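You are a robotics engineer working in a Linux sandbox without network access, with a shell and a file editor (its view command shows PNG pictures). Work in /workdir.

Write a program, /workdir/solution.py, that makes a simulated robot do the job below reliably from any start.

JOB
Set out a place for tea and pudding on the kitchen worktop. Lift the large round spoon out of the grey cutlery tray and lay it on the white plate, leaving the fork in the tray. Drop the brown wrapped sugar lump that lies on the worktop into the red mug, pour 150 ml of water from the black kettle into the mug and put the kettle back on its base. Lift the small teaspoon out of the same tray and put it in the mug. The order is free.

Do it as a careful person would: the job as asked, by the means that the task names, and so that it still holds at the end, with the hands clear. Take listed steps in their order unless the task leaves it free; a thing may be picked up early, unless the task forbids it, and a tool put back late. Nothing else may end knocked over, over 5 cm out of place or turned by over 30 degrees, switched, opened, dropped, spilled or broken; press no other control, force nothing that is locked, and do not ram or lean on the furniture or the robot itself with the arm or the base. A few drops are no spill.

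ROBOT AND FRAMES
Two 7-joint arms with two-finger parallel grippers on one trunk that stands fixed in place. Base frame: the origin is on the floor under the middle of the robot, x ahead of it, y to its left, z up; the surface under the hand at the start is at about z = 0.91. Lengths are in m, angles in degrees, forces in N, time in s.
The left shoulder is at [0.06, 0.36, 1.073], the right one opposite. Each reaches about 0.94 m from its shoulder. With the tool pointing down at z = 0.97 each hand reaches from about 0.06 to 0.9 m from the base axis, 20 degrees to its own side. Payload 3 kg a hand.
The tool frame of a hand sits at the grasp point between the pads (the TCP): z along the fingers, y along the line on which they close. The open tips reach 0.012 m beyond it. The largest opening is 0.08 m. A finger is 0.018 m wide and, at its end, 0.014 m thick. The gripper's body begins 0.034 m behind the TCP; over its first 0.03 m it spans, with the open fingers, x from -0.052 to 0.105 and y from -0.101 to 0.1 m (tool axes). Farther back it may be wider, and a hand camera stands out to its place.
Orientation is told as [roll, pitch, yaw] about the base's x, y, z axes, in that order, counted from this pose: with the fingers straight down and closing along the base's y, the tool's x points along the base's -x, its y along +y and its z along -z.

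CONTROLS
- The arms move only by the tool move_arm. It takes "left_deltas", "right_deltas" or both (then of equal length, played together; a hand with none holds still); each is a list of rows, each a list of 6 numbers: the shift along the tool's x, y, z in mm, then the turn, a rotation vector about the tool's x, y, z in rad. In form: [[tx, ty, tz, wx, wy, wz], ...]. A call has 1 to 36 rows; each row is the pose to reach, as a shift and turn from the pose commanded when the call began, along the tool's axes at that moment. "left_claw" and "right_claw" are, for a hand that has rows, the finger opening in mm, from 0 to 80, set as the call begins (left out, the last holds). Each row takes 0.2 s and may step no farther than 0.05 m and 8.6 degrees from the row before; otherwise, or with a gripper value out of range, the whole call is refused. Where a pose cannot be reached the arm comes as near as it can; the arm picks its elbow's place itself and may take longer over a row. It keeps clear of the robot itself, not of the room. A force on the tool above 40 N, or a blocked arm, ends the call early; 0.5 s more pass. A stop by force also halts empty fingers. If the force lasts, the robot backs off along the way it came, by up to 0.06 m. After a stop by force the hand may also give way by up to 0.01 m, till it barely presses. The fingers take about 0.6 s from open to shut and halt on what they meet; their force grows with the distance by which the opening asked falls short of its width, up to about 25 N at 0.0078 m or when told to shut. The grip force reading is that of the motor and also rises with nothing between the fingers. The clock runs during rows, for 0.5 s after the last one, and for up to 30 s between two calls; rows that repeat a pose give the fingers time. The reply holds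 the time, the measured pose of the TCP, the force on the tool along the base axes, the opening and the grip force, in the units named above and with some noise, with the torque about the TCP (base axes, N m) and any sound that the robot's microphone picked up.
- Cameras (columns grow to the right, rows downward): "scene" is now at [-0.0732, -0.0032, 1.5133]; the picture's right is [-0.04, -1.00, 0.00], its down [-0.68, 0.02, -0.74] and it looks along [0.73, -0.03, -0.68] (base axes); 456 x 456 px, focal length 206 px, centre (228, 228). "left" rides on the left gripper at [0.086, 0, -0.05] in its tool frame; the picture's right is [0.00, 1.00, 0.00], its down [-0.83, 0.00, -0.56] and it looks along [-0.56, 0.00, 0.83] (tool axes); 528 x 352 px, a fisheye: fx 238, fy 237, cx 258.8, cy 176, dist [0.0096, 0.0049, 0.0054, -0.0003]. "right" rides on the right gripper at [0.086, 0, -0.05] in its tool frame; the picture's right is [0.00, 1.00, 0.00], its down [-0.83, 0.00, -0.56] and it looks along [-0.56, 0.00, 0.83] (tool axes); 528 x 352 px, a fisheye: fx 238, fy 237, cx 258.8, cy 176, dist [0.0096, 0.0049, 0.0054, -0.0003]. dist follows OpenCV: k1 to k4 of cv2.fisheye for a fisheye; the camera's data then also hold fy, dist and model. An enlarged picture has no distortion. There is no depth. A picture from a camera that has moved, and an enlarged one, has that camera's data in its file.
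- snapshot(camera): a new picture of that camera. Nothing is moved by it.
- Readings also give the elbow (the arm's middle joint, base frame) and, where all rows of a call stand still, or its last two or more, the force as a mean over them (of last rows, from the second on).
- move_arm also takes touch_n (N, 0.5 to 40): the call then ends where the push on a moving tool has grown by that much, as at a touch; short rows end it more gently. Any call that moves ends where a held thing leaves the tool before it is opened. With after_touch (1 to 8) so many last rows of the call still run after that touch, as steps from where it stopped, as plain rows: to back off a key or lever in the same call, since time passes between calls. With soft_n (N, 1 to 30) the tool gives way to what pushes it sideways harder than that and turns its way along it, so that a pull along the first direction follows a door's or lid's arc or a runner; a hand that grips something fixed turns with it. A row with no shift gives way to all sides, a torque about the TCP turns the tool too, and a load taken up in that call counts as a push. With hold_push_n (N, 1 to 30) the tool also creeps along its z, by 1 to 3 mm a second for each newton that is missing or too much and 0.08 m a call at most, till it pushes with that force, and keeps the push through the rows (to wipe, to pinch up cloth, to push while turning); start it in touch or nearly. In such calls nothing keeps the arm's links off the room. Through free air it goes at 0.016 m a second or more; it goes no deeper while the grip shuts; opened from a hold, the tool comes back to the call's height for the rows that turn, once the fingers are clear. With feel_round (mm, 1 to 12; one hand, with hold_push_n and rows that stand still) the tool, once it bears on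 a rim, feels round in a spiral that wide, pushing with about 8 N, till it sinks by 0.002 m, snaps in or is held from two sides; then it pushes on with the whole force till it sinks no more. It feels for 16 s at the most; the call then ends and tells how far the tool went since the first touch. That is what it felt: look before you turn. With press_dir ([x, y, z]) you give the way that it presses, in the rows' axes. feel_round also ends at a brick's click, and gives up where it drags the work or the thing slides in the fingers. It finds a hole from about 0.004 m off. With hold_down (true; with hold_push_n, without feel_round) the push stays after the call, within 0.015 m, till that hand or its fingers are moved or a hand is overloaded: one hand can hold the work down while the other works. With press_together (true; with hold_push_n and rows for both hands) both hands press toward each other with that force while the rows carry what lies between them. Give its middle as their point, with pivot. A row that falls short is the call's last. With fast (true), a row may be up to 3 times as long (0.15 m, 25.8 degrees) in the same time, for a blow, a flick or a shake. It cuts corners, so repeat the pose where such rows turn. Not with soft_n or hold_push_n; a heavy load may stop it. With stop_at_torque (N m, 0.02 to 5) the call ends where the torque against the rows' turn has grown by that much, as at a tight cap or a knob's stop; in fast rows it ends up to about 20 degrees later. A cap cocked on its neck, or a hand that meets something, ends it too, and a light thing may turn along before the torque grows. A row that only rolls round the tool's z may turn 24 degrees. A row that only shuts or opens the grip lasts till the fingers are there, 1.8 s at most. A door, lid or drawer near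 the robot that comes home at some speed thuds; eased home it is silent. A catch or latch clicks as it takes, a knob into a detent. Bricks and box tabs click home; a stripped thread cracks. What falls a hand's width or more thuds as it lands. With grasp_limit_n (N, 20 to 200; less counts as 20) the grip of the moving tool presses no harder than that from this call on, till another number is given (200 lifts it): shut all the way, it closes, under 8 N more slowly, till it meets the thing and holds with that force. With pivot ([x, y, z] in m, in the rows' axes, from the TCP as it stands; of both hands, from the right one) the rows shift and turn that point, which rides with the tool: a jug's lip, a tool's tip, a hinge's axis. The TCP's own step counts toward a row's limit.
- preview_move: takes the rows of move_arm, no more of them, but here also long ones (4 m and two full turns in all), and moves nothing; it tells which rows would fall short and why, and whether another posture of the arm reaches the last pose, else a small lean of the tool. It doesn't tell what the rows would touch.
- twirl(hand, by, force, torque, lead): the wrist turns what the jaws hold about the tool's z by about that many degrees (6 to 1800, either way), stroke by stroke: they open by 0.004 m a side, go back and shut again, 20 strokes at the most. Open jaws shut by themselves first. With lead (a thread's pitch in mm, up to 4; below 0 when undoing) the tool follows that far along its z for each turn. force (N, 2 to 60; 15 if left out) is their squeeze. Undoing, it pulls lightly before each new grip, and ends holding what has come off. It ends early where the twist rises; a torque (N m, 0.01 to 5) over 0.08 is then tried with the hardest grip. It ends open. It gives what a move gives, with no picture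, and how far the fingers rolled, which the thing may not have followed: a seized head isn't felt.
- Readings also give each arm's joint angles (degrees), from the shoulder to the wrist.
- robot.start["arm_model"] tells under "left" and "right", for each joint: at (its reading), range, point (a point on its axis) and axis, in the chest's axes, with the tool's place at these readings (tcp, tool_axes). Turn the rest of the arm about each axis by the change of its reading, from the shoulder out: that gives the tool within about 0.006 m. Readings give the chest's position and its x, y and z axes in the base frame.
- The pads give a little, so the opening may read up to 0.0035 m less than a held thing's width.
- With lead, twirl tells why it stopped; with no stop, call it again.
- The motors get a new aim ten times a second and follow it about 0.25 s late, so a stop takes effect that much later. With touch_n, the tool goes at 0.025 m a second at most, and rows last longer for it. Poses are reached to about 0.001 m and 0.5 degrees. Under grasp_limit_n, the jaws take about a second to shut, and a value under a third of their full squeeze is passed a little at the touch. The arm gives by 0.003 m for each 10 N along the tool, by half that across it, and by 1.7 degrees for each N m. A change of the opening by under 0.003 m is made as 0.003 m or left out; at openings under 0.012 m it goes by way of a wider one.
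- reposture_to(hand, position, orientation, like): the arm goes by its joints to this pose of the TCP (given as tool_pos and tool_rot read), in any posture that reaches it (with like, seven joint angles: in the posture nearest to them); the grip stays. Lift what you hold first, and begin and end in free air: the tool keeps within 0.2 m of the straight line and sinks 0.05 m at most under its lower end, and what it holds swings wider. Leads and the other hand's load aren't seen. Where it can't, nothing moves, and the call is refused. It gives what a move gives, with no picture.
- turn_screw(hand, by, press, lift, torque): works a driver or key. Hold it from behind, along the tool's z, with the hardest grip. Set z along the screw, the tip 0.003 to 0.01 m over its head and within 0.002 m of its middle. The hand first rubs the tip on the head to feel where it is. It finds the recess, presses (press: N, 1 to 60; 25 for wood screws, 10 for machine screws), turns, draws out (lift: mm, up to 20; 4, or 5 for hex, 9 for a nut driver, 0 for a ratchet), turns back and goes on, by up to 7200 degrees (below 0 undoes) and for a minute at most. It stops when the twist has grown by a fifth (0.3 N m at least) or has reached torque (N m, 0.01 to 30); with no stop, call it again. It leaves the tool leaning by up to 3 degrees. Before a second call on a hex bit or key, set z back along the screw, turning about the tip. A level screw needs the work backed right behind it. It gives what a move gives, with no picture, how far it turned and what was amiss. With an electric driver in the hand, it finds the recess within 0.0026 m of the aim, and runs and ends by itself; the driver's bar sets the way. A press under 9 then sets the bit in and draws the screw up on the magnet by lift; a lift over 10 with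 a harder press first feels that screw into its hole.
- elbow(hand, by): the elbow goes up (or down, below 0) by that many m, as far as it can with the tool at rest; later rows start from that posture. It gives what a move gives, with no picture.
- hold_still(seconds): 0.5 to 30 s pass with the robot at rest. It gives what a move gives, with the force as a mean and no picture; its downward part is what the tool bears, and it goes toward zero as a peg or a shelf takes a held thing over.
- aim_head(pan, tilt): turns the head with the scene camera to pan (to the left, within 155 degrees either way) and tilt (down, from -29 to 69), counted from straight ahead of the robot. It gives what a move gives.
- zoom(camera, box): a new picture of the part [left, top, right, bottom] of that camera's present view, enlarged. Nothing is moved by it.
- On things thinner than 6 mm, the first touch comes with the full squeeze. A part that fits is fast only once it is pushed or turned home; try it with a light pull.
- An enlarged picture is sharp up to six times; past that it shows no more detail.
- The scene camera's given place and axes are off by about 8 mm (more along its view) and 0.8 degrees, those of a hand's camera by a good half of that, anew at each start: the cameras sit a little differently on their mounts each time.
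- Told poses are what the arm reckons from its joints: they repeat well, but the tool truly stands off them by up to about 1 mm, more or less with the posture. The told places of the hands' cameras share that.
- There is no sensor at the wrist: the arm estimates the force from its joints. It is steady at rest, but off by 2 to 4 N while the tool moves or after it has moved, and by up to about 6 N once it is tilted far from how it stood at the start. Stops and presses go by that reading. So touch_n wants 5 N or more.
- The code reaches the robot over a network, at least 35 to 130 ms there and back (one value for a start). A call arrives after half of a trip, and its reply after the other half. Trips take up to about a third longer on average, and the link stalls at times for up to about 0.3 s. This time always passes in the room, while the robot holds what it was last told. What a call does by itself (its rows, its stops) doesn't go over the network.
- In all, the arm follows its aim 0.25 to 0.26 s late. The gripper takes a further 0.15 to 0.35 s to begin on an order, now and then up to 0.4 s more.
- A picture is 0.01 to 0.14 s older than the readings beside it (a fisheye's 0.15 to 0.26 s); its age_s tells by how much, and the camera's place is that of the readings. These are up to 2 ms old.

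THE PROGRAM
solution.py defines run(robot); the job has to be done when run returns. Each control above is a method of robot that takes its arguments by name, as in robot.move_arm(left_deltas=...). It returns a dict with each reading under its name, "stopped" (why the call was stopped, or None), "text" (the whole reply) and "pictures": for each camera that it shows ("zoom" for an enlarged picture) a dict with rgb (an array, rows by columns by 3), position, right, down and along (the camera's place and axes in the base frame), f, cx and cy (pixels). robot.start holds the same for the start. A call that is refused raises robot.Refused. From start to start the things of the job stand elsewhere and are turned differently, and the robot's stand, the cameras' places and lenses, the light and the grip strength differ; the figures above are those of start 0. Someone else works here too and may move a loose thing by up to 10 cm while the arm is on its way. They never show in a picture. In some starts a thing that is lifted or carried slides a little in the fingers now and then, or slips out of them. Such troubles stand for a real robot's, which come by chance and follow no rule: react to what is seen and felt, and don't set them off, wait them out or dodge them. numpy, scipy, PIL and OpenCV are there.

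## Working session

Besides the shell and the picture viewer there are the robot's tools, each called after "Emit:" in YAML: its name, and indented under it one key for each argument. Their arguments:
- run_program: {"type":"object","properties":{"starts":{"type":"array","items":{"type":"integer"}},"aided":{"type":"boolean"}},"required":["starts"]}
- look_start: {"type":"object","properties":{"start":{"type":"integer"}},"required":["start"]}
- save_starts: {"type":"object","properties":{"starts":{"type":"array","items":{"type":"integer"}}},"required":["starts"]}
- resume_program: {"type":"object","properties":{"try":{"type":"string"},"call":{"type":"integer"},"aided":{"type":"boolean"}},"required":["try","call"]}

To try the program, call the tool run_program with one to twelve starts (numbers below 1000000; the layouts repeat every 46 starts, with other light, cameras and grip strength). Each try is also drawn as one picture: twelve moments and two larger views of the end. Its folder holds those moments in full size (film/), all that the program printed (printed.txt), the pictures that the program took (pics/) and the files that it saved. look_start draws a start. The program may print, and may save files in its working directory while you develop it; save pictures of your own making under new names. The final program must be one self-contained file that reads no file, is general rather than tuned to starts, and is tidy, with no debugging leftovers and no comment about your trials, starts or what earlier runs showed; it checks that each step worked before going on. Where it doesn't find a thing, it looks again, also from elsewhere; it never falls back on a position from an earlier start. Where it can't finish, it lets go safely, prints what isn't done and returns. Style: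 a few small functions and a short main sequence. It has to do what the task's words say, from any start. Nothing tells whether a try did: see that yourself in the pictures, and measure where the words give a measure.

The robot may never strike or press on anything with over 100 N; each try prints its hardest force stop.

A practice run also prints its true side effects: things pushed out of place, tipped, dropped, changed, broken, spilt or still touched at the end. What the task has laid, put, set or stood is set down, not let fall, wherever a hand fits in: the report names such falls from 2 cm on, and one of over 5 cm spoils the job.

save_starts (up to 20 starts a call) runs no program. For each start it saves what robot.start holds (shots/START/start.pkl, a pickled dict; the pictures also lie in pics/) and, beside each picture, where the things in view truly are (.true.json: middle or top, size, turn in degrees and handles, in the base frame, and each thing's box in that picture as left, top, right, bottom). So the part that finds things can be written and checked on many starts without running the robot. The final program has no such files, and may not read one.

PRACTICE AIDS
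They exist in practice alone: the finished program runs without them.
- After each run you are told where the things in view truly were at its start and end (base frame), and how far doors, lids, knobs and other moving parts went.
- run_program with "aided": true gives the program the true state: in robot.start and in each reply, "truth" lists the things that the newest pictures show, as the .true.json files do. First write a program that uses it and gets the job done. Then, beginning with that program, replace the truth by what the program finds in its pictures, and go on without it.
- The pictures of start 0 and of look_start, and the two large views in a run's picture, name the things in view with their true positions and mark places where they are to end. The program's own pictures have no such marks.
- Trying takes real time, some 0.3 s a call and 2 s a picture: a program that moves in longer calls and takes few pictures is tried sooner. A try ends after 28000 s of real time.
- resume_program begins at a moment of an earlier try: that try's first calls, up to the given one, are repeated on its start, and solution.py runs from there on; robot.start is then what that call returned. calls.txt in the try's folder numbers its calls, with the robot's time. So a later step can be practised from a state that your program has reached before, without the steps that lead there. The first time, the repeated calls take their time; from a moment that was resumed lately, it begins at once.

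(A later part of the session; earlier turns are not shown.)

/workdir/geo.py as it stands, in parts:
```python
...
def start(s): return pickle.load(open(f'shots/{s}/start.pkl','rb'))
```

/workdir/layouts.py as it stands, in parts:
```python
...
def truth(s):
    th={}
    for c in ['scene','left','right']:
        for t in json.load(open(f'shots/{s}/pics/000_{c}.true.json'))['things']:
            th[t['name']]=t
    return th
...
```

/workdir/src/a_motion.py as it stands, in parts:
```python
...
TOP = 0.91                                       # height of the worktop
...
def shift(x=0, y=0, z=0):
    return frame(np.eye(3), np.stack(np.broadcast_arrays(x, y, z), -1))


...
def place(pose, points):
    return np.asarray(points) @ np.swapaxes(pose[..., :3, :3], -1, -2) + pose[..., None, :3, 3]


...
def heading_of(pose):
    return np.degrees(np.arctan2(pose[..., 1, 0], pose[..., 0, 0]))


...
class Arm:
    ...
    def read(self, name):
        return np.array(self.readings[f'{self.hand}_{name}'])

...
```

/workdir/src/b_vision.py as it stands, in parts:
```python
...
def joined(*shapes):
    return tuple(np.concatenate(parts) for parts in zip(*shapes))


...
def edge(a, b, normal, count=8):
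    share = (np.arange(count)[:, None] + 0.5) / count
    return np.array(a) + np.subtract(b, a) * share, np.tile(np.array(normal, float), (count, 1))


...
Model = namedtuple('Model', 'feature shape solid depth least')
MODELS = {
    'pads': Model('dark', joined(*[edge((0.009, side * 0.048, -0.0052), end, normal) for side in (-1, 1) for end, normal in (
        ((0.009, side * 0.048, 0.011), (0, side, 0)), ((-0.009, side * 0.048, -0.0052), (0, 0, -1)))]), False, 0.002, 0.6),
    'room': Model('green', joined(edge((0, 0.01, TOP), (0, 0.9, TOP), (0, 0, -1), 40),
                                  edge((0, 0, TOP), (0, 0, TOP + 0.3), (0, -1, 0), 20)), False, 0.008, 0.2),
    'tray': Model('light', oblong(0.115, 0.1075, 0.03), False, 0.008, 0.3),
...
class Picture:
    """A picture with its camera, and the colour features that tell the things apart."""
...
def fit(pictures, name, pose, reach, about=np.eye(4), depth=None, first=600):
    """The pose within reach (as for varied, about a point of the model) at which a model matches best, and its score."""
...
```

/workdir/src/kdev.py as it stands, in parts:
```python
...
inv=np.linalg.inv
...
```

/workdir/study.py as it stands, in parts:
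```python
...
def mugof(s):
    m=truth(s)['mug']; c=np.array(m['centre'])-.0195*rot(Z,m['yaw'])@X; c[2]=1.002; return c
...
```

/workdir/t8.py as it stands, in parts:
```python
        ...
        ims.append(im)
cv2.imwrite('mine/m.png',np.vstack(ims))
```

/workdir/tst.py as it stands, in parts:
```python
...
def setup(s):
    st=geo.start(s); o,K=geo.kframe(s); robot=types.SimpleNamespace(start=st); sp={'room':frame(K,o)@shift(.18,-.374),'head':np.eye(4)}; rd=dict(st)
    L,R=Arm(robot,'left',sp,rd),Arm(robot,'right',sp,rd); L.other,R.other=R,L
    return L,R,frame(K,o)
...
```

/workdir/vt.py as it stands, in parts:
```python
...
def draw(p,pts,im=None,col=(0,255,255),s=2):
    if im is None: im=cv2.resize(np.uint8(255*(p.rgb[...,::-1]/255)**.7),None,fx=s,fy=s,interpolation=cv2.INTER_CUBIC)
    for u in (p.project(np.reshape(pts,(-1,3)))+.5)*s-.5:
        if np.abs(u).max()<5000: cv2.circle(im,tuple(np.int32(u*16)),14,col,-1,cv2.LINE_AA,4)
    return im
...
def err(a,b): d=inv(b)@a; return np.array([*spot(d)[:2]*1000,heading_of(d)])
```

```bash
cd /workdir; cat src/b_vision.py; cat src/kdev.py; cat src/devtools.py
```

```text
# ---------------------------------------------------------------- shapes: points with outward normals

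def joined(*shapes):
    return tuple(np.concatenate(parts) for parts in zip(*shapes))


def moved(pose, shape):
    return place(pose, shape[0]), shape[1] @ pose[:3, :3].T


def edge(a, b, normal, count=8):
    share = (np.arange(count)[:, None] + 0.5) / count
    return np.array(a) + np.subtract(b, a) * share, np.tile(np.array(normal, float), (count, 1))


def ring(radius, z, side=1):
    normals = turn('z', np.arange(0, 360, 8))[:, :3, 0]
    return normals * radius + (0, 0, z), normals * side


def oblong(x, y, z):
    sides = joined(edge((x, -y, z), (x, y, z), (1, 0, 0)), edge((-x, y, z), (x, y, z), (0, 1, 0)))
    return joined(sides, moved(turn('z', 180), sides))


def curve(knots, spacing=2.5):
    """A smooth line through (x, z) knots given in mm, with its outside on the right."""
    way = np.cumsum(np.linalg.norm(np.diff(knots, axis=0, prepend=knots[:1]), axis=1))
    line, steps = PchipInterpolator(way, knots), np.arange(0, way[-1], spacing)
    (x, z), (dx, dz) = line(steps).T / 1000, line(steps, 1).T
    return np.stack([x, 0 * x, z], -1), np.stack([dz, 0 * x, -dx], -1) / np.hypot(dx, dz)[:, None]


def lathe(x, profile):
    outline = curve(profile)
    return joined(*[moved(shift(x / 1000) @ pose, outline) for pose in turn('z', np.arange(0, 360, 4))])


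def tube(radius, knots):
    line, across = curve(knots)
    normals = [np.cos(angle) * across + (0, np.sin(angle), 0) for angle in np.radians(np.arange(0, 360, 4))]
    return joined(*[(line + radius / 1000 * normal, normal) for normal in normals])


def spoon_outline(end, neck, tip, width):
    """A spoon that lies along x, from the places (m) of its handle's end, its neck and its tip and its bowl's half width."""
    around = turn('z', np.arange(-150, 151, 12))[:, :3, 0]
    radii = np.array([(tip - neck) / 2, width, 1])
    normals = around / radii
    bowl = around * radii + ((tip + neck) / 2, 0, 0), normals / np.linalg.norm(normals, axis=1)[:, None]
    sides = [edge((end, side * 0.0056, 0), (neck, side * 0.0037, 0), (0, side, 0), 10) for side in (-1, 1)]
    return moved(shift(z=0.004), joined(bowl, *sides, edge((end, -0.004, 0), (end, 0.004, 0), (-1, 0, 0), 6)))


# How a thing looks: the feature that is higher inside its outline than outside, the shape, whether that is a
# solid's surface or a fixed outline, how far (m) to both sides it is read, and the least score that counts as seen.
Model = namedtuple('Model', 'feature shape solid depth least')
MODELS = {
    'pads': Model('dark', joined(*[edge((0.009, side * 0.048, -0.0052), end, normal) for side in (-1, 1) for end, normal in (
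        ((0.009, side * 0.048, 0.011), (0, side, 0)), ((-0.009, side * 0.048, -0.0052), (0, 0, -1)))]), False, 0.002, 0.6),
    'room': Model('green', joined(edge((0, 0.01, TOP), (0, 0.9, TOP), (0, 0, -1), 40),
                                  edge((0, 0, TOP), (0, 0, TOP + 0.3), (0, -1, 0), 20)), False, 0.008, 0.2),
    'tray': Model('light', oblong(0.115, 0.1075, 0.03), False, 0.008, 0.3),
    'plate': Model('light', ring(0.094, 0.021), False, 0.006, 0.45),
    'mug body': Model('red', lathe(0, [(30, 0), (39, 4), (39, 50), (39, 90)]), True, 0.012, 0.3),
    'mug': Model('red', joined(ring(0.0355, 0.09, -1), ring(0.039, 0.09), *[
        edge((0.047, side * 0.006, 0.07), (0.075, side * 0.006, 0.06), (0, side, 0)) for side in (-1, 1)]), False, 0.003, 0.3),
    'sugar': Model('brown', oblong(0.017, 0.011, 0.009), False, 0.005, 0.3),
    'spoon': Model('colour', spoon_outline(-0.094, 0.035, 0.096, 0.0185), False, 0.003, 0.4),
    'teaspoon': Model('colour', spoon_outline(-0.0635, 0.025, 0.067, 0.0125), False, 0.003, 0.4),
    'kettle': Model('dark', joined(
        lathe(0, [(74, 20), (71.7, 75), (67, 136), (58, 166), (51, 189), (40.5, 206), (33, 213), (17.5, 216.5), (0, 218)]),
        lathe(-10.5, [(5.2, 218), (5, 224), (10.8, 227), (12, 231.5), (8, 236.2), (0, 236.6)]),
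        lathe(-41.5, [(22, 150), (22.3, 186), (10.5, 204)]),
        tube(10.6, [(52, 193), (80, 193.5), (98.3, 187), (109, 173), (111.7, 156), (116.7, 90), (114.3, 66.5), (102, 52), (80, 40.5)])),
        True, 0.003, 0.3),
}


# ---------------------------------------------------------------- pictures

class Picture:
    """A picture with its camera, and the colour features that tell the things apart."""

    def __init__(self, data, correction=np.eye(4)):
        axes = Rotation.from_matrix(np.transpose([data['right'], data['down'], data['along']])).as_matrix()
        self.camera = frame(axes, data['position']) @ correction
        self.focus, self.centre = np.array([data['f'], data.get('fy', data['f'])]), np.array([data['cx'], data['cy']])
        self.dist = data['dist'] if data.get('model') == 'fisheye' else None
        self.rgb = cv2.GaussianBlur(np.float32(data['rgb']), (0, 0), 0.7)
        r, g, b = np.moveaxis(self.rgb + 12, -1, 0)
        brown = np.minimum.reduce([r - 1.2 * b, 2 * (r - 1.1 * g), 2 * (g - 0.5 * r)])
        self.features = {'light': 2 * np.log(g), 'dark': -3 * np.log(g), 'green': np.clip((g - b - 15) / 25, 0, 3) * np.clip(8 * (g - r) / g, 0, 1),
                         'red': np.clip(6 * (r - 1.4 * g) / r, 0, 2), 'brown': np.clip(10 * brown / r, 0, 2),
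                         'colour': np.stack([3 * np.log(g), 12 * np.log(r / b), 12 * np.log(g / b)], -1)}

    def project(self, points):
        local = (points - spot(self.camera)) @ self.camera[:3, :3]
        aside = np.linalg.norm(local[..., :2], axis=-1, keepdims=True) + 1e-9
        angle = np.arctan2(aside, local[..., 2:])
        radius = np.tan(np.minimum(angle, 1.5)) if self.dist is None else angle * np.polyval([*self.dist[::-1], 1], angle ** 2)
        return self.centre + self.focus * local[..., :2] / aside * radius

    def sample(self, image, points):
        """The image's values at a table of points of the room; NaN out of view."""
        return cv2.remap(image, np.float32(self.project(points)), None, cv2.INTER_LINEAR, borderValue=(np.nan,) * 4)

    def outline(self, model, pose):
        """A model's outline; for a solid, the points at which the camera's rays graze it."""
        points, normals = model.shape
        if not model.solid:
            return points, normals
        rays = points - spot(inv(pose) @ self.camera)
        grazing = np.flatnonzero(np.abs((rays * normals).sum(1)) < 0.03 * np.linalg.norm(rays, axis=1))
        grazing = grazing[::len(grazing) // 200 + 1]
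        return points[grazing], normals[grazing]

    def contrast(self, feature, outline, poses, depth):
        """For each pose of an outline, how clearly (up to 1) the feature drops across it."""
        points, normals = outline
        offsets = np.array([1, 0.4, 0.15])[:, None, None] * depth * normals
        inner, outer = (self.sample(self.features[feature], place(poses, (points + side * offsets).reshape(-1, 3))) for side in (-1, 1))
        step = inner - outer if inner.ndim == 2 else np.linalg.norm(inner - outer, axis=-1)
        return np.nan_to_num(step / (0.7 + np.abs(step))).mean(1)


def varied(values):
    """Poses from rows of a shift along x, y, z (m) and turns about z, y, x (degrees)."""
    return frame(Rotation.from_euler('ZYX', values[:, 3:], degrees=True).as_matrix(), values[:, :3])


def fit(pictures, name, pose, reach, about=np.eye(4), depth=None, first=600):
    """The pose within reach (as for varied, about a point of the model) at which a model matches best, and its score."""
    model, reach = MODELS[name], np.pad(np.array(reach, float), (0, 6 - len(reach)))
    outlines = [picture.outline(model, pose) for picture in pictures]

    def score(values):
        poses = pose @ about @ varied(values) @ inv(about)
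        return np.mean([picture.contrast(model.feature, outline, poses, depth or model.depth)
                        for picture, outline in zip(pictures, outlines)], 0)

    values, merit = search(score, -reach, reach, 150, 22, first)
    return pose @ about @ varied(values[None])[0] @ inv(about), merit


def scan(picture, name, pose, reach, turns, step):
    """Tries a flat outline at every step within reach (x, y) of a pose and at every one of the turns, on a view from
    above. Gives the pose whose outline runs best along the picture's edges, and a score that is 1 at best."""
    model = MODELS[name]
    points, normals = model.shape
    margin = int(np.linalg.norm(points[:, :2], axis=1).max() / step) + 2
    nx, ny = (int(side / step) for side in reach)
    x, y = np.mgrid[-nx - margin:nx + margin + 1, -ny - margin:ny + margin + 1] * step
    plan = picture.sample(picture.features[model.feature], place(pose, np.stack([x, y, 0 * x + np.median(points[:, 2])], -1)))
    slope = sum(unit * ndimage.gaussian_filter(np.atleast_3d(plan), (1, 1, 0), order) for unit, order in ((1, (1, 0, 0)), (1j, (0, 1, 0))))
    power = plan.ndim - 1                        # the slopes of a colour are squared, since their sign tells nothing
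    field = np.nan_to_num((-slope) ** power).sum(-1)
    field = np.complex64(field / (np.abs(field) + 0.1 ** power))
    found = []
    for angle in turns:
        spots, across = moved(turn('z', angle), model.shape)
        cells, weights = np.int32(np.round(spots[:, :2] / step)) + margin, np.complex64((across @ (1, -1j, 0)) ** power)
        scores = sum(field[i:i + 2 * nx + 1, j:j + 2 * ny + 1] * weight for (i, j), weight in zip(cells, weights)).real / len(cells)
        i, j = np.unravel_index(scores.argmax(), scores.shape)
        found.append((scores[i, j], (i - nx) * step, (j - ny) * step, angle))
    merit, x, y, angle = max(found)
    return pose @ shift(x, y) @ turn('z', angle), merit
LIP = np.array([-0.06, 0, 0.196])
KETTLE_HULL = np.array([(r * np.cos(a), r * np.sin(a), z) for r, z in ((0.076, 0), (0.074, 0.075), (0.071, 0.15), (0.052, 0.208))
                        for a in np.radians(np.arange(0, 360, 45))] + [(-0.009, 0, 0.242), (0.056, -0.098, 0.022)])
CAMERA = shift(0.086, 0, -0.05) @ turn('y', -34)
inv=np.linalg.inv
def viewing(point, heading, lean, spin, distance):
    return shift(*point) @ tool(heading, lean, spin) @ shift(z=-distance) @ inv(CAMERA)
def pinch(aside, dip, spin):
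    return shift(0.108, 0, 0.18) @ tool(180, 52) @ turn('x', aside) @ turn('y', dip) @ turn('z', spin)
def cage(aside, height=0.124, lean=87):
    return shift(0.1165, 0, height) @ tool(180 - aside, lean, 180) @ shift(z=0.021)
def pouring(mug, heading, tilt):
    back, up = np.interp(tilt, [45, 70], [0.06, 0.015]), np.interp(tilt, [45, 70, 85], [0.13, 0.06, 0.035])
    return shift(*mug) @ turn('z', heading + 180) @ shift(back, 0, up) @ turn('y', -tilt) @ shift(*-LIP)
def carry(kettle, mug, heading, bow):
    raised, over = shift(z=0.05) @ kettle, pouring(mug, heading, 45)
    start, change = heading_of(kettle), wrap(heading + 180 - heading_of(kettle))
    a, b = (place(pose, [LIP])[..., 0, :] for pose in (raised, over))
    return [frame(np.eye(3), a + (b - a) * u + bow * np.sin(np.pi * u)) @ turn('z', start + change * u) @ turn('y', -45 * u * u) @ shift(*-LIP) for u in np.linspace(0, 1, 10)]
def park(arm):
    side = 1 if arm.hand == 'left' else -1
    path = lambda x, y, z, h: Path([shift(x, side * y, z) @ tool(h)], x - y)
    return arm.plan(path, [(0.05, 0.35), (0.4, 0.6), (1.15, 1.3), (-40, 40)])
def pour_plan(arm, stand, mug):
    def path(azimuth, aside, heading, *bow):
        kettle = stand @ turn('z', azimuth)
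        grip, held, tipped = cage(aside), cage(aside, 0.15, 91), cage(aside, 0.145, 83)
        poses = [kettle @ grip @ shift(z=-0.07), kettle @ grip] + [p @ held for p in carry(kettle, mug, heading, np.stack(bow, -1))]
        poses += [pouring(mug, heading, t) @ tipped for t in (57, 70, 80, 90, 103)]
        return Path(poses, 0, place(inv(held), KETTLE_HULL), 2)
    return arm.plan(path, [(90, 300), (-37, 37), (-180, 60), (-0.15, 0.05), (-0.1, 0.1), (0, 0.06)], but=['kettle'], effort=2)
import sys; sys.path.insert(0,'/workdir')
import dev, geo
np.set_printoptions(suppress=True,precision=1,linewidth=200)
class Truth:
    def __init__(s,readings): s.rd=readings; s.T={}
    def __call__(s,name):
        for t in s.rd.get('truth',[]): s.T[t['name']]=t
        return s.T.get(name)
    def kettle(s):
        t=dev.kettle_true(s.rd['truth']); return None if t is None else frame(t[1],t[0])
    def mug(s):
        m=s('mug'); c=np.array(m['centre'])-.0195*dev.rot(dev.Z,m['yaw'])@dev.X; c[2]=1.002; return c
    def K(s):
        k=s('kettle'); return shift(*k['centre'][:2])@turn('z',k['yaw']+78)@shift(-.006,.0284)
def zoomat(robot,rd,cam,P,half):
    r=robot.snapshot(camera=cam); rd.update(r); p=r['pictures'][cam]
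    u,v=geo.proj(p,P); H,W=p['rgb'].shape[:2]
    u=np.clip(u,half,W-half); v=np.clip(v,half,H-half)
    return robot.zoom(camera=cam,box=[int(u-half),int(v-half),int(u+half),int(v+half)])['pictures']['zoom']
```

```bash
cd /workdir; cat vt.py; echo ------; cat t9.py; echo ------; cat t10.py; echo -----; cat tst.py; echo ----; cat dev.py; echo ----; cat geo.py; echo ---; cat layouts.py; echo ---; cat src/exp1.py; echo; cat src/exp2.py
```

```text
from tst import *
import glob,pickle,json,sys
exec(open('src/b_vision.py').read()); exec(open('src/kdev.py').read())
def pic(f,c=np.eye(4)): return Picture(geo.load(f),c)
def draw(p,pts,im=None,col=(0,255,255),s=2):
    if im is None: im=cv2.resize(np.uint8(255*(p.rgb[...,::-1]/255)**.7),None,fx=s,fy=s,interpolation=cv2.INTER_CUBIC)
    for u in (p.project(np.reshape(pts,(-1,3)))+.5)*s-.5:
        if np.abs(u).max()<5000: cv2.circle(im,tuple(np.int32(u*16)),14,col,-1,cv2.LINE_AA,4)
    return im
TOOLCAM=CAMERA@turn('z',90)
def calibp(data):
    p=Picture(data); pose,m=fit([p],'pads',p.camera@inv(TOOLCAM),(.012,.012,.014,1.5),about=TOOLCAM,first=4000)
    return inv(TOOLCAM)@inv(pose)@p.camera,m
def calib(run,hand): return calibp(geo.load(f'{run}/pics/000_{hand}.png'))[0]
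def err(a,b): d=inv(b)@a; return np.array([*spot(d)[:2]*1000,heading_of(d)])
------
from vt import *
np.set_printoptions(precision=0,linewidth=250)
out=[]
for s in range(46):
    L,R,K=setup(s); T=truth(s); D=L.robot.start['pictures']; room=K@shift(.18,-.374)
    S=Picture(D['scene'])
    r,m0=fit([S],'room',shift(.9,-.2),(.5,.8,0,70),depth=.1,first=15000)
    r,m=fit([S],'room',r,(.08,.08,0,8),depth=.02); out.append([s,*err(r,room),m0*100,m*100])
print(np.array(out).T)
------
from vt import *
import study
np.set_printoptions(precision=1,linewidth=250)
for s,hand in ((24,'right'),(12,'right'),(6,'left')):
    run=f'runs/019_start{s}'; c=calib(run,hand); L,R,K=setup(s); room=K@shift(.18,-.374); T=truth(s)
    fs=sorted(glob.glob(run+'/pics/*zoom.png'))
    G={'mug':shift(*study.mugof(s)[:2],TOP)@turn('z',T['mug']['yaw']),'sugar':shift(*T['wrapped sugar lump']['centre'][:2],TOP)@turn('z',T['wrapped sugar lump']['yaw']),'plate':shift(*T['side plate']['centre'][:2],TOP),'tray':shift(*T['spoon tray']['centre'][:2],TOP)@turn('z',heading_of(room))}
    def go(tag,p,n,at,reach,turns,step,g):
        t=time.time(); r,m=scan(p,n,at,reach,turns,step); print(tag,n,err(r,g),round(float(m),2),round(time.time()-t,1),end=' ')
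    S=pic(fs[0]); S0=pic(sorted(glob.glob(run+'/pics/*scene.png'))[1]); mid=room@shift(-.3,.45,TOP)
    go('S',S0,'room',shift(1,0),(.4,.8),range(-60,61),.01,room)
    go('',S,'mug',mid,(.3,.45),range(0,360,20),.002,G['mug']); go('',S,'sugar',mid,(.3,.45),range(0,180,15),.003,G['sugar']); go('',S,'plate',mid,(.3,.45),[0],.004,G['plate']); go('',S0,'tray',mid,(.2,.4),range(-30,31,3),.005,G['tray']); print()
    if s!=6:
        go('',pic(fs[9],c),'mug',G['mug']@shift(.03,.02),(.12,.12),range(0,360,8),.0015,G['mug']); go('',pic(fs[10],c),'sugar',G['sugar']@shift(.03,.02),(.12,.12),range(0,180,8),.002,G['sugar']); print()
    if s!=12:
        c=calib(run,'left')
        for f in fs[-3:]+sorted(glob.glob(run+'/pics/*left.png'))[-3:]:
            p=pic(f,c)
            for n in ('spoon','teaspoon'):
                g=shift(*T[n]['centre'][:2],.914)@turn('z',T[n]['yaw']); go('',p,n,shift(*T['spoon tray']['centre'][:2],.914)@turn('z',1),(.13,.13),range(0,360,2),.0015,g)
            print()
-----
import geo, types, time, numpy as np
from layouts import truth
exec(open('src/a_motion.py').read())
np.set_printoptions(suppress=True,precision=3,linewidth=220)
def setup(s):
    st=geo.start(s); o,K=geo.kframe(s); robot=types.SimpleNamespace(start=st); sp={'room':frame(K,o)@shift(.18,-.374),'head':np.eye(4)}; rd=dict(st)
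    L,R=Arm(robot,'left',sp,rd),Arm(robot,'right',sp,rd); L.other,R.other=R,L
    return L,R,frame(K,o)
if __name__=='__main__':
    L,R,K=setup(0)
    print(R.pose,R.forward(R.q),L.pose,L.forward(L.q),R.clearance(R.q),L.clearance(L.q))
    import dev; print(dev.tool(30,40,50),tool(30,40,50))
    import kin; A=kin.Arm(geo.start(0),'right'); q=np.array([30,30,-30,100,130,60,40.]); print(A.fk(q),R.forward(q))
----
import numpy as np, pickle
from scipy.spatial.transform import Rotation as Rot, Slerp
R0=np.diag([-1.,1,-1])
def rot(axis,deg):
    a=np.asarray(axis,float); return Rot.from_rotvec(a/np.linalg.norm(a)*np.radians(deg)).as_matrix()
X,Y,Z=np.eye(3)
def rpy(r): return Rot.from_euler('xyz',r,degrees=True).as_matrix()@R0
def torpy(R): return Rot.from_matrix(R@R0).as_euler('xyz',degrees=True)
def tool(yaw,tilt=0,spin=0):
    """tilt: from straight down toward heading yaw; spin about tool z"""
    return rot(Z,yaw)@rot(Y,-tilt)@R0@rot(Z,spin)
class Bot:
    def __init__(s,robot):
        s.r=robot; s.s=robot.start; s.T={}
        s.up(robot.start)
    def up(s,r):
        if 'left_tool_pos' in r: s.s=r
        for t in r.get('truth',[]): s.T[t['name']]=t
        return r
    def pose(s,h): return np.array(s.s[h+'_tool_pos']),rpy(s.s[h+'_tool_rot'])
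    def rows(s,h,way,step=0.04,turn=8):
        p0,Q0=s.pose(h); rows=[]; p,Q=p0,Q0
        for p1,Q1 in way:
            p1=np.array(p1,float)
            v=Rot.from_matrix(Q.T@Q1).as_rotvec()
            n=max(1,int(np.ceil(max(np.linalg.norm(p1-p)/step,np.degrees(np.linalg.norm(v))/turn))))
            for k in range(1,n+1):
                rows.append((p+(p1-p)*k/n,Q@Rot.from_rotvec(v*k/n).as_matrix()))
            p,Q=p1,Q1
        return rows
    def deltas(s,h,rows):
        p0,Q0=s.pose(h)
        return [[*(1000*Q0.T@(p-p0)),*Rot.from_matrix(Q0.T@Q).as_rotvec()] for p,Q in rows]
    def go(s,h,p,Q=None,step=0.04,turn=8,claw=None,hold=0,**kw):
        if Q is None: Q=s.pose(h)[1]
        return s.path(h,[(p,Q)],step,turn,claw,hold,**kw)
    def path(s,h,way,step=0.04,turn=8,claw=None,hold=0,**kw):
        rows=s.rows(h,way,step,turn); rows+=rows[-1:]*hold
        while rows:
            a={h+'_deltas':[[float(x) for x in r] for r in s.deltas(h,rows[:30])]}; rows=rows[30:]
            if claw is not None: a[h+'_claw']=claw
            r=s.up(s.r.move_arm(**a,**kw))
            if r['stopped']: print('STOP',r['stopped']); break
        return r
    def claw(s,h,w,n=1,**kw):
        return s.up(s.r.move_arm(**{h+'_deltas':[[0]*6]*n,h+'_claw':w},**kw))
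    def show(s,h,tag=''):
        r=s.s; print(tag,r['t'],h,r[h+'_tool_pos'],r[h+'_tool_rot'],'F',r[h+'_contact_force'],'M',r[h+'_wrist_torque'],'w',r[h+'_width'],r[h+'_gripper_force'],'q',r[h+'_joint angles'])
    def zoomat(s,cam,P,half):
        import geo
        p=s.up(s.r.snapshot(camera=cam))['pictures'][cam]
        u,v=geo.proj(p,P); H,W=p['rgb'].shape[:2]
        u=np.clip(u,half,W-half); v=np.clip(v,half,H-half)
        return s.up(s.r.zoom(camera=cam,box=[int(u-half),int(v-half),int(u+half),int(v+half)]))['pictures']['zoom']
    def kframe(s):
        k=s.T['kettle']; a=k['yaw']+78; R=rot(Z,a)
        return np.array([*k['centre'][:2],0])+R@np.array([-0.006,0.0284,0]),R
def travel(b,A,q1,dist):
    from kin import plan
    for q in plan(A,b.s[A.hand+'_joint angles'],q1,dist):
        p,Q=A.fk(q)
        r=b.up(b.r.reposture_to(hand=A.hand,position=[float(x) for x in p],orientation=[float(x) for x in torpy(Q)],like=[float(x) for x in q]))
        b.show(A.hand,'travel '+str(q.round()))
        assert not r['stopped'],r['stopped']
def world(b):
    from kin import roomdist,cyldist
    o,K=b.kframe(); m=b.T['mug']; c=np.array(m['centre'])-.0195*rot(Z,m['yaw'])@X
    return lambda P:np.min([roomdist(P,o,K),cyldist(P,o,.075,1.17),cyldist(P,o+K@rot(Z,-78)@X*.11,.02,1.135),cyldist(P,c,.04,1.002),cyldist(P,m['handles'][0],.015,.995)],0)
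KREF={('kettle','centre'):(0.029,0,0.104),('kettle','handles'):(0.1165,0,0.123),('kettle lid','centre'):(0.0043,0,0.21),('kettle lid','pivot'):(0.045,0,0.209),('kettle lid','handles'):(-0.009,0,0.232),('kettle switch','centre'):(0.0538,-0.0932,0.022),('kettle switch','pivot'):(0.0344,-0.0595,0.022)}
def kettle_true(truth):
    T={t['name']:t for t in truth}; a=[];c=[]
    if 'kettle' not in T: return None
    for (n,key),v in KREF.items():
        if n in T: a.append(v); c.append(np.ravel(T[n][key]))
    if len(a)<4: return None
    a=np.array(a);c=np.array(c)
    R=Rot.align_vectors(c-c.mean(0),a-a.mean(0))[0].as_matrix()
    return c.mean(0)-R@a.mean(0),R
def simulate(A,q,rows,dist,extra=None):
    worst=1; qs=[]
    for p,Q in rows:
        q,e=A.ik(p,Q,q,iters=20); qs.append(q)
        if e>2e-3: return -1,q
    qs=np.array(qs)
    return (dist(A.spheres(qs))-A.r).min(),qs[-1]
def variant(n):
    import os
    f='/workdir/mine/counter'; i=int(open(f).read()) if os.path.exists(f) else 0
    open(f,'w').write(str(i+1)); return i%n
----
import json,pickle,numpy as np,cv2
from layouts import truth
def load(path):
    p=json.load(open(path.replace('.png','.json')))
    for k in ('position','right','down','along'): p[k]=np.array(p[k])
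    p['rgb']=cv2.imread(path)[...,::-1].copy(); return p
def proj(p,X):
    d=np.asarray(X,float)-p['position']; x,y,z=d@p['right'],d@p['down'],d@p['along']
    if p.get('model')=='fisheye':
        r=np.hypot(x,y)+1e-12; th=np.arctan2(r,z); k=p['dist']
        td=th*(1+k[0]*th**2+k[1]*th**4+k[2]*th**6+k[3]*th**8)
        return np.stack([p['cx']+p['f']*td*x/r,p['cy']+p['fy']*td*y/r],-1)
    return np.stack([p['cx']+p['f']*x/z,p['cy']+p.get('fy',p['f'])*y/z],-1)
def ray(p,uv):
    uv=np.asarray(uv,float); x=(uv[...,0]-p['cx'])/p['f']; y=(uv[...,1]-p['cy'])/p.get('fy',p['f'])
    z=np.ones_like(x)
    if p.get('model')=='fisheye':
        td=np.hypot(x,y)+1e-12; th=td.copy(); k=p['dist']
        for _ in range(8): th=td/(1+k[0]*th**2+k[1]*th**4+k[2]*th**6+k[3]*th**8)
        x,y,z=np.sin(th)*x/td,np.sin(th)*y/td,np.cos(th)
    return x[...,None]*p['right']+y[...,None]*p['down']+z[...,None]*p['along']
def onz(p,uv,z):
    d=ray(p,uv); return p['position']+d*((z-p['position'][2])/d[...,2])[...,None]
def kframe(s):
    k=truth(s%46)['kettle']; a=np.radians(k['yaw']+78)
    R=np.array([[np.cos(a),-np.sin(a),0],[np.sin(a),np.cos(a),0],[0,0,1]])
    o=np.array([*k['centre'][:2],0])+R@np.array([-0.006,0.029,0])
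    return o,R
def start(s): return pickle.load(open(f'shots/{s}/start.pkl','rb'))
---
import json,pickle,glob,numpy as np
def truth(s):
    th={}
    for c in ['scene','left','right']:
        for t in json.load(open(f'shots/{s}/pics/000_{c}.true.json'))['things']:
            th[t['name']]=t
    return th
if __name__=='__main__':
  seen=set()
  for s in range(46):
    for n,t in truth(s).items():
        if n not in seen: seen.add(n); print(s,t)
  for s in range(46):
    th=truth(s); k=th['kettle']; a=np.radians(k['yaw']+78); R=np.array([[np.cos(a),np.sin(a)],[-np.sin(a),np.cos(a)]])
    o=np.array(k['centre'][:2])
    f=lambda p:R@(np.array(p[:2])-o)
    out=f'{s:2d} robot {f([0,0]).round(3)} {np.degrees(a):.0f} '
    for n in ['spoon tray','spoon','teaspoon','side plate','wrapped sugar lump','mug']:
        if n in th: out+=f"{n[:6]} {f(th[n]['centre']).round(3)} "
    d=pickle.load(open(f'shots/{s}/start.pkl','rb'))
    print(out, 'mugyaw',round(th['mug']['yaw']-np.degrees(a)),th['mug']['size'],th['kettle']['size'],d['pictures']['scene']['f'],d['pictures']['left']['f'])
---
def run(robot):
    rd=dict(robot.start); sp=Space(); T=Truth(rd); K=T.K(); sp.room=K@shift(.17,-.375)
    L,A=Arm(robot,'left',sp,rd),Arm(robot,'right',sp,rd); L.other,A.other=A,L; h='right'
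    mug=T.mug(); k=K@shift(z=.926)@turn('z',-78)
    sp.things={'kettle':(spot(K),.075,1.17),'low':(spot(K@shift(-.25,0.15)),.3,.95),'mug':(mug,.07,1.002)}
    def kt(tag=''):
        k=T.kettle()
        if k is None: print(tag,'unseen'); return
        G=np.linalg.inv(k)@A.pose; R=k[:3,:3]
        print(tag,'t',rd['t'],'x',(spot(k)-spot(K)-(0,0,.926))*1000,'az %.1f'%heading_of(k),'tcp',spot(G)*1000,'tool z',np.degrees([np.arctan2(G[1,2],-G[0,2]),np.arcsin(G[2,2])]),'roll',np.degrees(np.arcsin(G[2,1])).round(1),'tilt',np.degrees([np.arctan2(R[2,0],R[2,2]),np.arcsin(R[2,1])]),'w',A.read('width'),'F',A.read('contact_force'))
        return k
    L.go(shift(.25,.5,1.25)@tool(0))
    want=135
    while abs(wrap(want-heading_of(k)))>8:
        by=(want-heading_of(k))%360-360 if abs(wrap(want-heading_of(k)))>90 else wrap(want-heading_of(k))
        m,by,G,q,*r=stroke(A,k,by); print(m,by,q,r)
        sp.things['kettle handle']=(spot(k@shift(.105)),.015,1.13)
        A.grip(48); A.travel(q); A.note(robot.snapshot(camera=h)); A.go(k@G,step=.01); A.grip(0); kt('pinch')
        for u in (0,.5):
            A.go(*[k@turn('z',a)@G for a in np.linspace(u,u+.5,8)[1:]*by]); kt('turn')
        A.grip(48); A.go(A.pose@shift(z=-.05)); k=kt('free'); print(T('kettle base'))
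    sp.things['kettle handle']=(spot(k@shift(.105)),.015,1.13)
    G=cage(np.full(200,-30.)); m,i,q=A.choose([k@G@shift(z=-.08),k@G],but=['kettle']); print(m,q); G=G[0]
    A.travel(q); A.note(robot.snapshot(camera=h)); A.go(k@G,step=.01); A.grip(0); kt('shut')
    for dz in (.03,.06):
        A.go(shift(z=dz)@k@G,step=.005,rest=2); k1=kt(dz)
    G=np.linalg.inv(k1)@A.pose; A.load=place(np.linalg.inv(G),KETTLE_HULL); sp.things['mug']=(mug,.04,.99)
    N=200; hh=RNG.uniform(-120,-30,N); bow=RNG.uniform([-.15,-.05,0],[0,.05,.05],(N,3))
    path=carry(k1,mug,hh,bow)
    m,i,q=A.choose([p@G for p in path+[pouring(mug,hh,t) for t in range(53,110,8)]],A.q,but=['kettle']); print('plan',m,hh[i]); assert m>0
    A.go(*[p[i]@G for p in path],step=.02,swing=3); kt('over'); hh=hh[i]
    for t in (55,62,68,72):
        A.go(pouring(mug,hh,t)@G,step=.01,swing=2,rest=2); k=kt(t); G=np.linalg.inv(k)@A.pose
    zoomat(robot,rd,h,mug,50)
    for t in np.arange(72,100,2):
        A.go(pouring(mug,hh,t)@G,step=.01,swing=2); f0=A.read('contact_force')[2]; fs=[]
        for _ in range(5): A.note(robot.hold_still(seconds=.5)); fs.append(A.read('mean force')[2]-f0)
        kt(f'{t} df {np.round(fs,2).tolist()}'); print([l for l in rd['text'].split('\n') if ':' not in l or 'sound' in l], {k:v for k,v in T('mug').items() if k not in 'centre size yaw tilt foot_top_z handles box name'})
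        if t>=76: zoomat(robot,rd,h,mug,50)
    A.go(*[pouring(mug,hh,t)@G for t in (85,70,55,45)],step=.02,swing=4); kt('back')
    zoomat(robot,rd,h,mug,50); zoomat(robot,rd,'scene',mug,40)

def run(robot):
    rd=dict(robot.start); sp=Space(); T=Truth(rd); K=T.K(); sp.room=K@shift(.18,-.374)
    L,R=Arm(robot,'left',sp,rd),Arm(robot,'right',sp,rd); L.other,R.other=R,L
    mug=T.mug(); k=K@shift(z=.926)@turn('z',-78); y0=heading_of(K)
    sp.things={'kettle':(spot(K),.075,1.17),'low':(spot(K@shift(-.25,0.15)),.3,.95),'mug':(mug,.07,1.002),'kettle handle':(spot(k@shift(.105)),.02,1.14)}
    def home(A): m,v,q=park(A); A.travel(q)
    def look(A,tag,P,h,l,s,d,half=70):
        m,v,q=A.plan(lambda *v: Path([viewing(P,*v)],abs(v[2]-np.mean(s))*1e-4),[np.array(h)+y0,l,s,d])
        if m<1.2: print('LOOK',tag,'no',m); return
        A.travel(q); A.note(robot.hold_still(seconds=.5)); zoomat(robot,rd,A.hand,P,half); print('LOOK',tag,A.hand,rd['t'],round(m,2),v)
    home(L); home(R)
    zoomat(robot,rd,'scene',spot(K@shift(-.1,0,.95)),110)
    plate=np.array(T('side plate')['centre']); A=R if abs(y0)<10 else L
    for h in (0,90,-90,180): look(A,'plate',plate,(h-15,h+15),(0,12),(0,0),(.22,.26),125)
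    kc=spot(k@shift(.02,0,.14))
    for h in (-25,10,45): look(A,'kettle',kc,(h-8,h+8),(70,85),(-180,180),(.25,.32),125)
    look(A,'kettle top',kc,(-20,20),(35,45),(-180,180),(.25,.32),125)
    if A is L: home(L)
    look(R,'mug',mug,(-180,180),(0,25),(-180,180),(.18,.24),75)
    look(R,'sugar',np.array(T('wrapped sugar lump')['centre']),(-180,180),(0,35),(-180,180),(.16,.2),50)
    home(R)
    for n in ('spoon','teaspoon'): look(L,n,np.array(T(n)['centre']),(-10,10),(0,10),(0,0),(.2,.22),125)
    look(L,'tray',np.array(T('spoon tray')['centre']),(170,190),(25,35),(0,0),(.22,.25),125)
    import pickle; pickle.dump(T.T,open('truth.pkl','wb'))
```

View /workdir/start0/pics/000_scene.png

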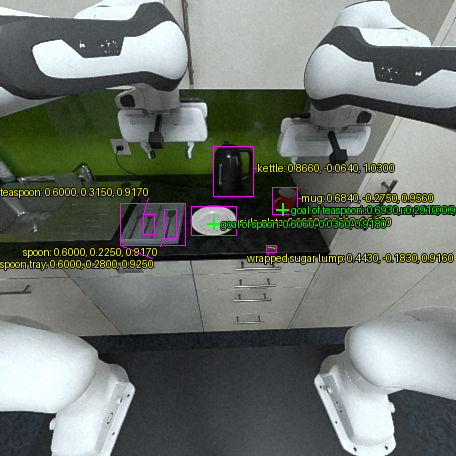

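```bash
cd /workdir; python3 - <<'E'
from vt import *
import study
np.set_printoptions(precision=3,linewidth=250)
for s in range(46):
    L,R,K=setup(s); T=truth(s); f=lambda p:place(inv(K),[[p[0],p[1],0]])[0,:2]
    print(s,'rob',f([0,0]),'mug',f(study.mugof(s)),round(T['mug']['yaw']-heading_of(K)),'sug',f(T['wrapped sugar lump']['centre']),round(T['wrapped sugar lump']['yaw']-heading_of(K)),'pl',f(T['side plate']['centre']),'sp',f(T['spoon']['centre']) if 'spoon' in T else None,round(T['spoon']['yaw']-heading_of(K)) if 'spoon' in T else None)
E
cat runs/019_start24/calls.txt | head -50; ls runs/019_start24/pics
```

```text
0 rob [-0.86   0.035] mug [-0.166 -0.257] 120 sug [-0.417 -0.148] 79 pl [-0.254  0.071] sp [-0.26  0.26] 0
1 rob [-0.71   0.085] mug [-0.203 -0.127] 64 sug [-0.176 -0.302] 120 pl [-0.3    0.075] sp [-0.26  0.26] 0
2 rob [-0.86   0.135] mug [-0.167 -0.216] 142 sug [-0.37  -0.156] -145 pl [-0.218  0.097] sp [-0.26  0.26] 0
3 rob [-0.86  -0.065] mug [-0.154 -0.302] -117 sug [-0.256 -0.247] -59 pl [-0.228  0.084] sp [-0.26  0.26] 0
4 rob [-0.76   0.135] mug [-0.254 -0.128] -43 sug [-0.129 -0.312] 41 pl [-0.23   0.068] sp [-0.26  0.26] 0
5 rob [-0.76   0.335] mug [-0.213 -0.318] 106 sug [-0.229 -0.074] -159 pl [-0.343  0.065] sp [-0.26  0.26] 0
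6 rob [-0.96   0.135] mug [-0.383 -0.302] 84 sug [-0.204 -0.327] 111 pl [-0.311  0.068] sp [-0.26   0.259] 0
7 rob [-0.91  -0.015] mug [-0.245 -0.214] -167 sug [-0.103 -0.295] -115 pl [-0.315  0.05 ] sp [-0.26  0.26] 0
8 rob [-0.81   0.035] mug [-0.177 -0.28 ] -137 sug [-0.228 -0.158] -134 pl [-0.291  0.004] sp [-0.26  0.26] 0
9 rob [-0.71   0.285] mug [-0.369 -0.137] 40 sug [-0.186 -0.327] 96 pl [-0.337  0.086] sp [-0.26  0.26] 0
10 rob [-0.86   0.035] mug [-0.113 -0.237] -135 sug [-0.373 -0.246] 178 pl [-0.353  0.021] sp [-0.26  0.26] 0
11 rob [-0.86   0.035] mug [-0.335 -0.274] 27 sug [-0.201 -0.193] 178 pl [-0.273  0.06 ] sp [-0.26  0.26] 0
12 rob [-0.66   0.135] mug [-0.259 -0.148] 32 sug [-0.289 -0.313] 84 pl [-0.349  0.046] sp [-0.26  0.26] 0
13 rob [-0.76   0.235] mug [-0.349 -0.16 ] 87 sug [-0.312 -0.254] 121 pl [-0.247  0.077] sp [-0.26  0.26] 0
14 rob [-0.76   0.135] mug [-0.394 -0.108] -12 sug [-0.229 -0.112] -62 pl [-0.3    0.075] sp [-0.26  0.26] 0
15 rob [-0.81   0.085] mug [-0.18  -0.088] -146 sug [-0.228 -0.255] -112 pl [-0.335  0.082] sp [-0.26  0.26] 0
16 rob [-0.86  -0.065] mug [-0.193 -0.199] 70 sug [-0.261 -0.354] 167 pl [-0.258  0.084] sp [-0.26  0.26] 0
17 rob [-0.76   0.235] mug [-0.285 -0.335] 179 sug [-0.131 -0.257] -127 pl [-0.26   0.047] sp [-0.26  0.26] 0
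18 rob [-0.86   0.035] mug [-0.337 -0.138] -7 sug [-0.189 -0.273] -35 pl [-0.228  0.076] sp [-0.26  0.26] 0
19 rob [-0.86   0.035] mug [-0.169 -0.187] -171 sug [-0.116 -0.288] -81 pl [-0.259  0.076] sp [-0.26  0.26] 0
20 rob [-0.86  -0.015] mug [-0.223 -0.28 ] -179 sug [-0.414 -0.333] -162 pl [-0.272  0.072] sp [-0.26  0.26] 0
21 rob [-0.71   0.085] mug [-0.318 -0.14 ] -176 sug [-0.096 -0.222] -75 pl [-0.309  0.071] sp [-0.26  0.26] 0
22 rob [-0.81   0.085] mug [-0.371 -0.277] 106 sug [-0.168 -0.144] -38 pl [-0.259  0.065] sp [-0.26  0.26] 0
23 rob [-0.91  -0.015] mug [-0.286 -0.278] -98 sug [-0.394 -0.105] -93 pl [-0.225  0.008] sp [-0.26  0.26] 0
24 rob [-0.81   0.085] mug [-0.329 -0.089] -25 sug [-0.163 -0.234] 42 pl [-0.3    0.075] sp [-0.26  0.26] 0
25 rob [-0.86  -0.065] mug [-0.109 -0.295] 138 sug [-0.208 -0.064] 5 pl [-0.3    0.075] sp [-0.26  0.26] 0
26 rob [-0.86   0.035] mug [-0.217 -0.09 ] -114 sug [-0.351 -0.254] 48 pl [-0.348  0.07 ] sp [-0.26  0.26] 0
27 rob [-0.71   0.085] mug [-0.259 -0.087] -1 sug [-0.213 -0.2  ] -34 pl [-0.275  0.085] sp [-0.26  0.26] 0
28 rob [-0.86   0.035] mug [-0.186 -0.11 ] -152 sug [-0.23  -0.223] -101 pl [-0.3    0.075] sp [-0.26  0.26] 0
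29 rob [-0.81   0.085] mug [-0.349 -0.14 ] -27 sug [-0.285 -0.315] 63 pl [-0.329  0.062] sp [-0.26  0.26] 0
30 rob [-0.86  -0.065] mug [-0.353 -0.332] 132 sug [-0.082 -0.26 ] -36 pl [-0.29   0.081] sp [-0.26  0.26] 0
31 rob [-0.66   0.235] mug [-0.191 -0.325] 21 sug [-0.117 -0.177] 16 pl [-0.289  0.021] sp [-0.26  0.26] 0
32 rob [-0.81   0.085] mug [-0.336 -0.254] -159 sug [-0.251 -0.288] 24 pl [-0.321  0.048] sp [-0.26  0.26] 0
33 rob [-0.81   0.085] mug [-0.15  -0.219] -100 sug [-0.382 -0.177] 179 pl [-0.236  0.054] sp [-0.26  0.26] 0
34 rob [-0.86  -0.015] mug [-0.214 -0.141] -132 sug [-0.375 -0.203] 41 pl [-0.287  0.052] sp [-0.26  0.26] 0
35 rob [-0.86   0.035] mug [-0.264 -0.291] -75 sug [-0.159 -0.267] 160 pl [-0.23   0.074] sp [-0.26  0.26] 0
36 rob [-0.81   0.285] mug [-0.226 -0.334] -172 sug [-0.303 -0.197] 42 pl [-0.282  0.038] sp [-0.26  0.26] 0
37 rob [-0.86  -0.015] mug [-0.234 -0.098] -114 sug [-0.37  -0.086] -98 pl [-0.253  0.076] sp [-0.26  0.26] 0
38 rob [-0.81   0.085] mug [-0.214 -0.153] 57 sug [-0.225 -0.294] -93 pl [-0.274  0.064] sp [-0.26  0.26] 0
39 rob [-0.86   0.035] mug [-0.177 -0.143] -153 sug [-0.4   -0.228] 3 pl [-0.303  0.057] sp [-0.26  0.26] 0
40 rob [-0.71   0.085] mug [-0.222 -0.12 ] 52 sug [-0.199 -0.228] 165 pl [-0.3    0.075] sp [-0.26  0.26] 0
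41 rob [-0.86  -0.015] mug [-0.225 -0.116] -36 sug [-0.391 -0.222] -96 pl [-0.3    0.075] sp [-0.26  0.26] 0
42 rob [-0.71   0.185] mug [-0.271 -0.325] -168 sug [-0.104 -0.212] -161 pl [-0.258  0.029] sp [-0.26  0.26] 0
43 rob [-0.86  -0.015] mug [-0.233 -0.203] 17 sug [-0.328 -0.29 ] -33 pl [-0.328  0.043] sp [-0.26  0.26] 0
44 rob [-0.86  -0.015] mug [-0.208 -0.156] 124 sug [-0.134 -0.332] 67 pl [-0.272  0.045] sp [-0.26  0.26] 0
45 rob [-0.96   0.334] mug [-0.335 -0.336] 66 sug [-0.221 -0.232] -128 pl [-0.303  0.016] sp [-0.26   0.259] 0
1 2.5 s reposture_to
2 4.7 s reposture_to
3 7.1 s reposture_to
4 9.6 s reposture_to
5 9.6 s snapshot
6 9.7 s zoom
7 12.9 s reposture_to
8 15.0 s reposture_to
9 16.1 s hold_still
10 16.1 s snapshot
11 16.2 s zoom
12 18.3 s reposture_to
13 19.4 s hold_still
14 19.4 s snapshot
15 19.5 s zoom
16 21.8 s reposture_to
17 24.5 s reposture_to
18 25.6 s hold_still
19 25.6 s snapshot
20 25.7 s zoom
21 27.9 s reposture_to
22 30.0 s reposture_to
23 32.0 s reposture_to
24 33.1 s hold_still
25 33.1 s snapshot
26 33.2 s zoom
27 35.0 s reposture_to
28 36.6 s reposture_to
29 37.6 s hold_still
30 37.7 s snapshot
31 37.8 s zoom
32 39.9 s reposture_to
33 42.0 s reposture_to
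34 44.0 s reposture_to
35 45.0 s hold_still
36 45.1 s snapshot
37 45.2 s zoom
38 47.3 s reposture_to
39 48.4 s hold_still
40 48.4 s snapshot
41 48.5 s zoom
42 50.9 s reposture_to
43 53.0 s reposture_to
44 54.0 s hold_still
45 54.1 s snapshot
46 54.1 s zoom
47 55.8 s reposture_to
48 56.9 s hold_still
49 56.9 s snapshot
50 57.0 s zoom
000_left.json
000_left.png
000_right.json
000_right.png
000_scene.json
000_scene.png
006_scene.json
006_scene.png
007_zoom.json
007_zoom.png
012_right.json
012_right.png
013_zoom.json
013_zoom.png
016_right.json
016_right.png
017_zoom.json
017_zoom.png
022_right.json
022_right.png
023_zoom.json
023_zoom.png
030_right.json
030_right.png
031_zoom.json
031_zoom.png
035_right.json
035_right.png
036_zoom.json
036_zoom.png
043_right.json
043_right.png
044_zoom.json
044_zoom.png
047_right.json
047_right.png
048_zoom.json
048_zoom.png
053_right.json
053_right.png
054_zoom.json
054_zoom.png
058_right.json
058_right.png
059_zoom.json
059_zoom.png
062_right.json
062_right.png
063_zoom.json
063_zoom.png
071_left.json
071_left.png
072_zoom.json
072_zoom.png
076_left.json
076_left.png
077_zoom.json
077_zoom.png
083_left.json
083_left.png
084_zoom.json
084_zoom.png
```

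```bash
cd /workdir; python3 - <<'E'
import re
s=open('src/b_vision.py').read()
old=s[s.index("    'room': Model("):s.index("    'tray': Model(")]
new="""    'room': Model('dark', joined(edge((0, 0.01, TOP), (0, 0.9, TOP), (1, 0, 0), 40),
                                 edge((-0.58, 0, TOP), (-0.02, 0, TOP), (0, -1, 0), 40)), False, 0.015, 0.2),
"""
s=s.replace(old,new); open('src/b_vision.py','w').write(s)
E
cat > t9.py <<'E'
from vt import *
np.set_printoptions(precision=0,linewidth=250)
out=[]
for s in range(46):
    L,R,K=setup(s); T=truth(s); D=L.robot.start['pictures']; room=K@shift(.18,-.374)
    S=Picture(D['scene']); t=time.time()
    r,m0=fit([S],'room',shift(1,0),(.4,.8,0,70),depth=.066,first=20000)
    r,m=fit([S],'room',r,(.05,.05,0,6)); out.append([s,*err(r,room),m0*100,m*100,time.time()-t])
print(np.array(out).T)
E
python3 t9.py
```

```text
[[   0.    1.    2.    3.    4.    5.    6.    7.    8.    9.   10.   11.   12.   13.   14.   15.   16.   17.   18.   19.   20.   21.   22.   23.   24.   25.   26.   27.   28.   29.   30.   31.   32.   33.   34.   35.   36.   37.   38.   39.   40.
    41.   42.   43.   44.   45.]
 [  27.   10.   -8.   22.   38.  -11. -628.  -13.   28.   12.   26.   -3.  -25.    4.    8.   12.   29.  -14.  -21.   20.    1.   18.   -2.   23.    7.   -8.  -19.   32.   38.   22.   30.    5.   -4.    4.   33.   27.  -28.   23.   34.  -51.  -11.
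   -15.  -23.  -12.   25. -631.]
 [  -9.   13.   33.    6.    5.   17.   14.   19.  -23.   22.   14.   20.   18.   10.   -2.   18.   31.   10.   -3.   42.   -5.  -39.   13.  -13.   24.   -7.   20.  -22.  -16.    0.   12.    8.   -6.   -0.  -11.   -8.   19.  -31.   -1.   -6.    6.
    -5.   23.   10.   -5.  -12.]
 [  -0.    1.    2.    1.    0.    1.  -90.   -0.   -1.    1.   -1.    1.   -0.   -1.    1.    1.    3.    1.   -0.    2.    0.   -1.    0.   -0.    0.   -1.    1.   -1.   -1.   -1.   -0.    1.    1.    1.   -1.   -1.   -1.   -0.    0.   -1.   -1.
    -1.   -1.    0.   -0.  -89.]
 [  70.   75.   70.   66.   72.   71.   70.   73.   61.   74.   71.   68.   75.   73.   73.   73.   59.   69.   73.   72.   67.   74.   67.   60.   74.   63.   74.   75.   73.   74.   69.   74.   70.   71.   72.   63.   68.   71.   73.   74.   74.
    74.   72.   74.   73.   70.]
 [  59.   62.   60.   51.   59.   54.   65.   59.   48.   61.   58.   59.   63.   58.   61.   58.   36.   52.   62.   59.   57.   63.   56.   47.   61.   51.   63.   62.   62.   59.   52.   60.   61.   61.   59.   49.   52.   60.   61.   61.   62.
    63.   60.   59.   61.   61.]
 [   2.    1.    1.    1.    1.    2.    1.    1.    2.    1.    1.    1.    1.    1.    1.    1.    1.    1.    1.    1.    1.    1.    1.    1.    1.    1.    1.    1.    1.    1.    1.    1.    1.    1.    1.    1.    1.    1.    1.    1.    1.
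     1.    1.    1.    1.    1.]]
```

```bash
cd /workdir; python3 - <<'E'
from vt import *
import cv2
ims=[]
for s in (6,45,16,39):
    L,R,K=setup(s); D=L.robot.start['pictures']; room=K@shift(.18,-.374); S=Picture(D['scene'])
    pts=joined(MODELS['room'].shape, edge((-.61,0.01,TOP-.03),(-.61,.9,TOP-.03),(0,0,-1),40))[0]
    ims.append(draw(S,place(room,pts))[100:700])
cv2.imwrite('mine/m.png',np.vstack([np.hstack(ims[:2]),np.hstack(ims[2:])]))
E
```

```text
(no output)
```

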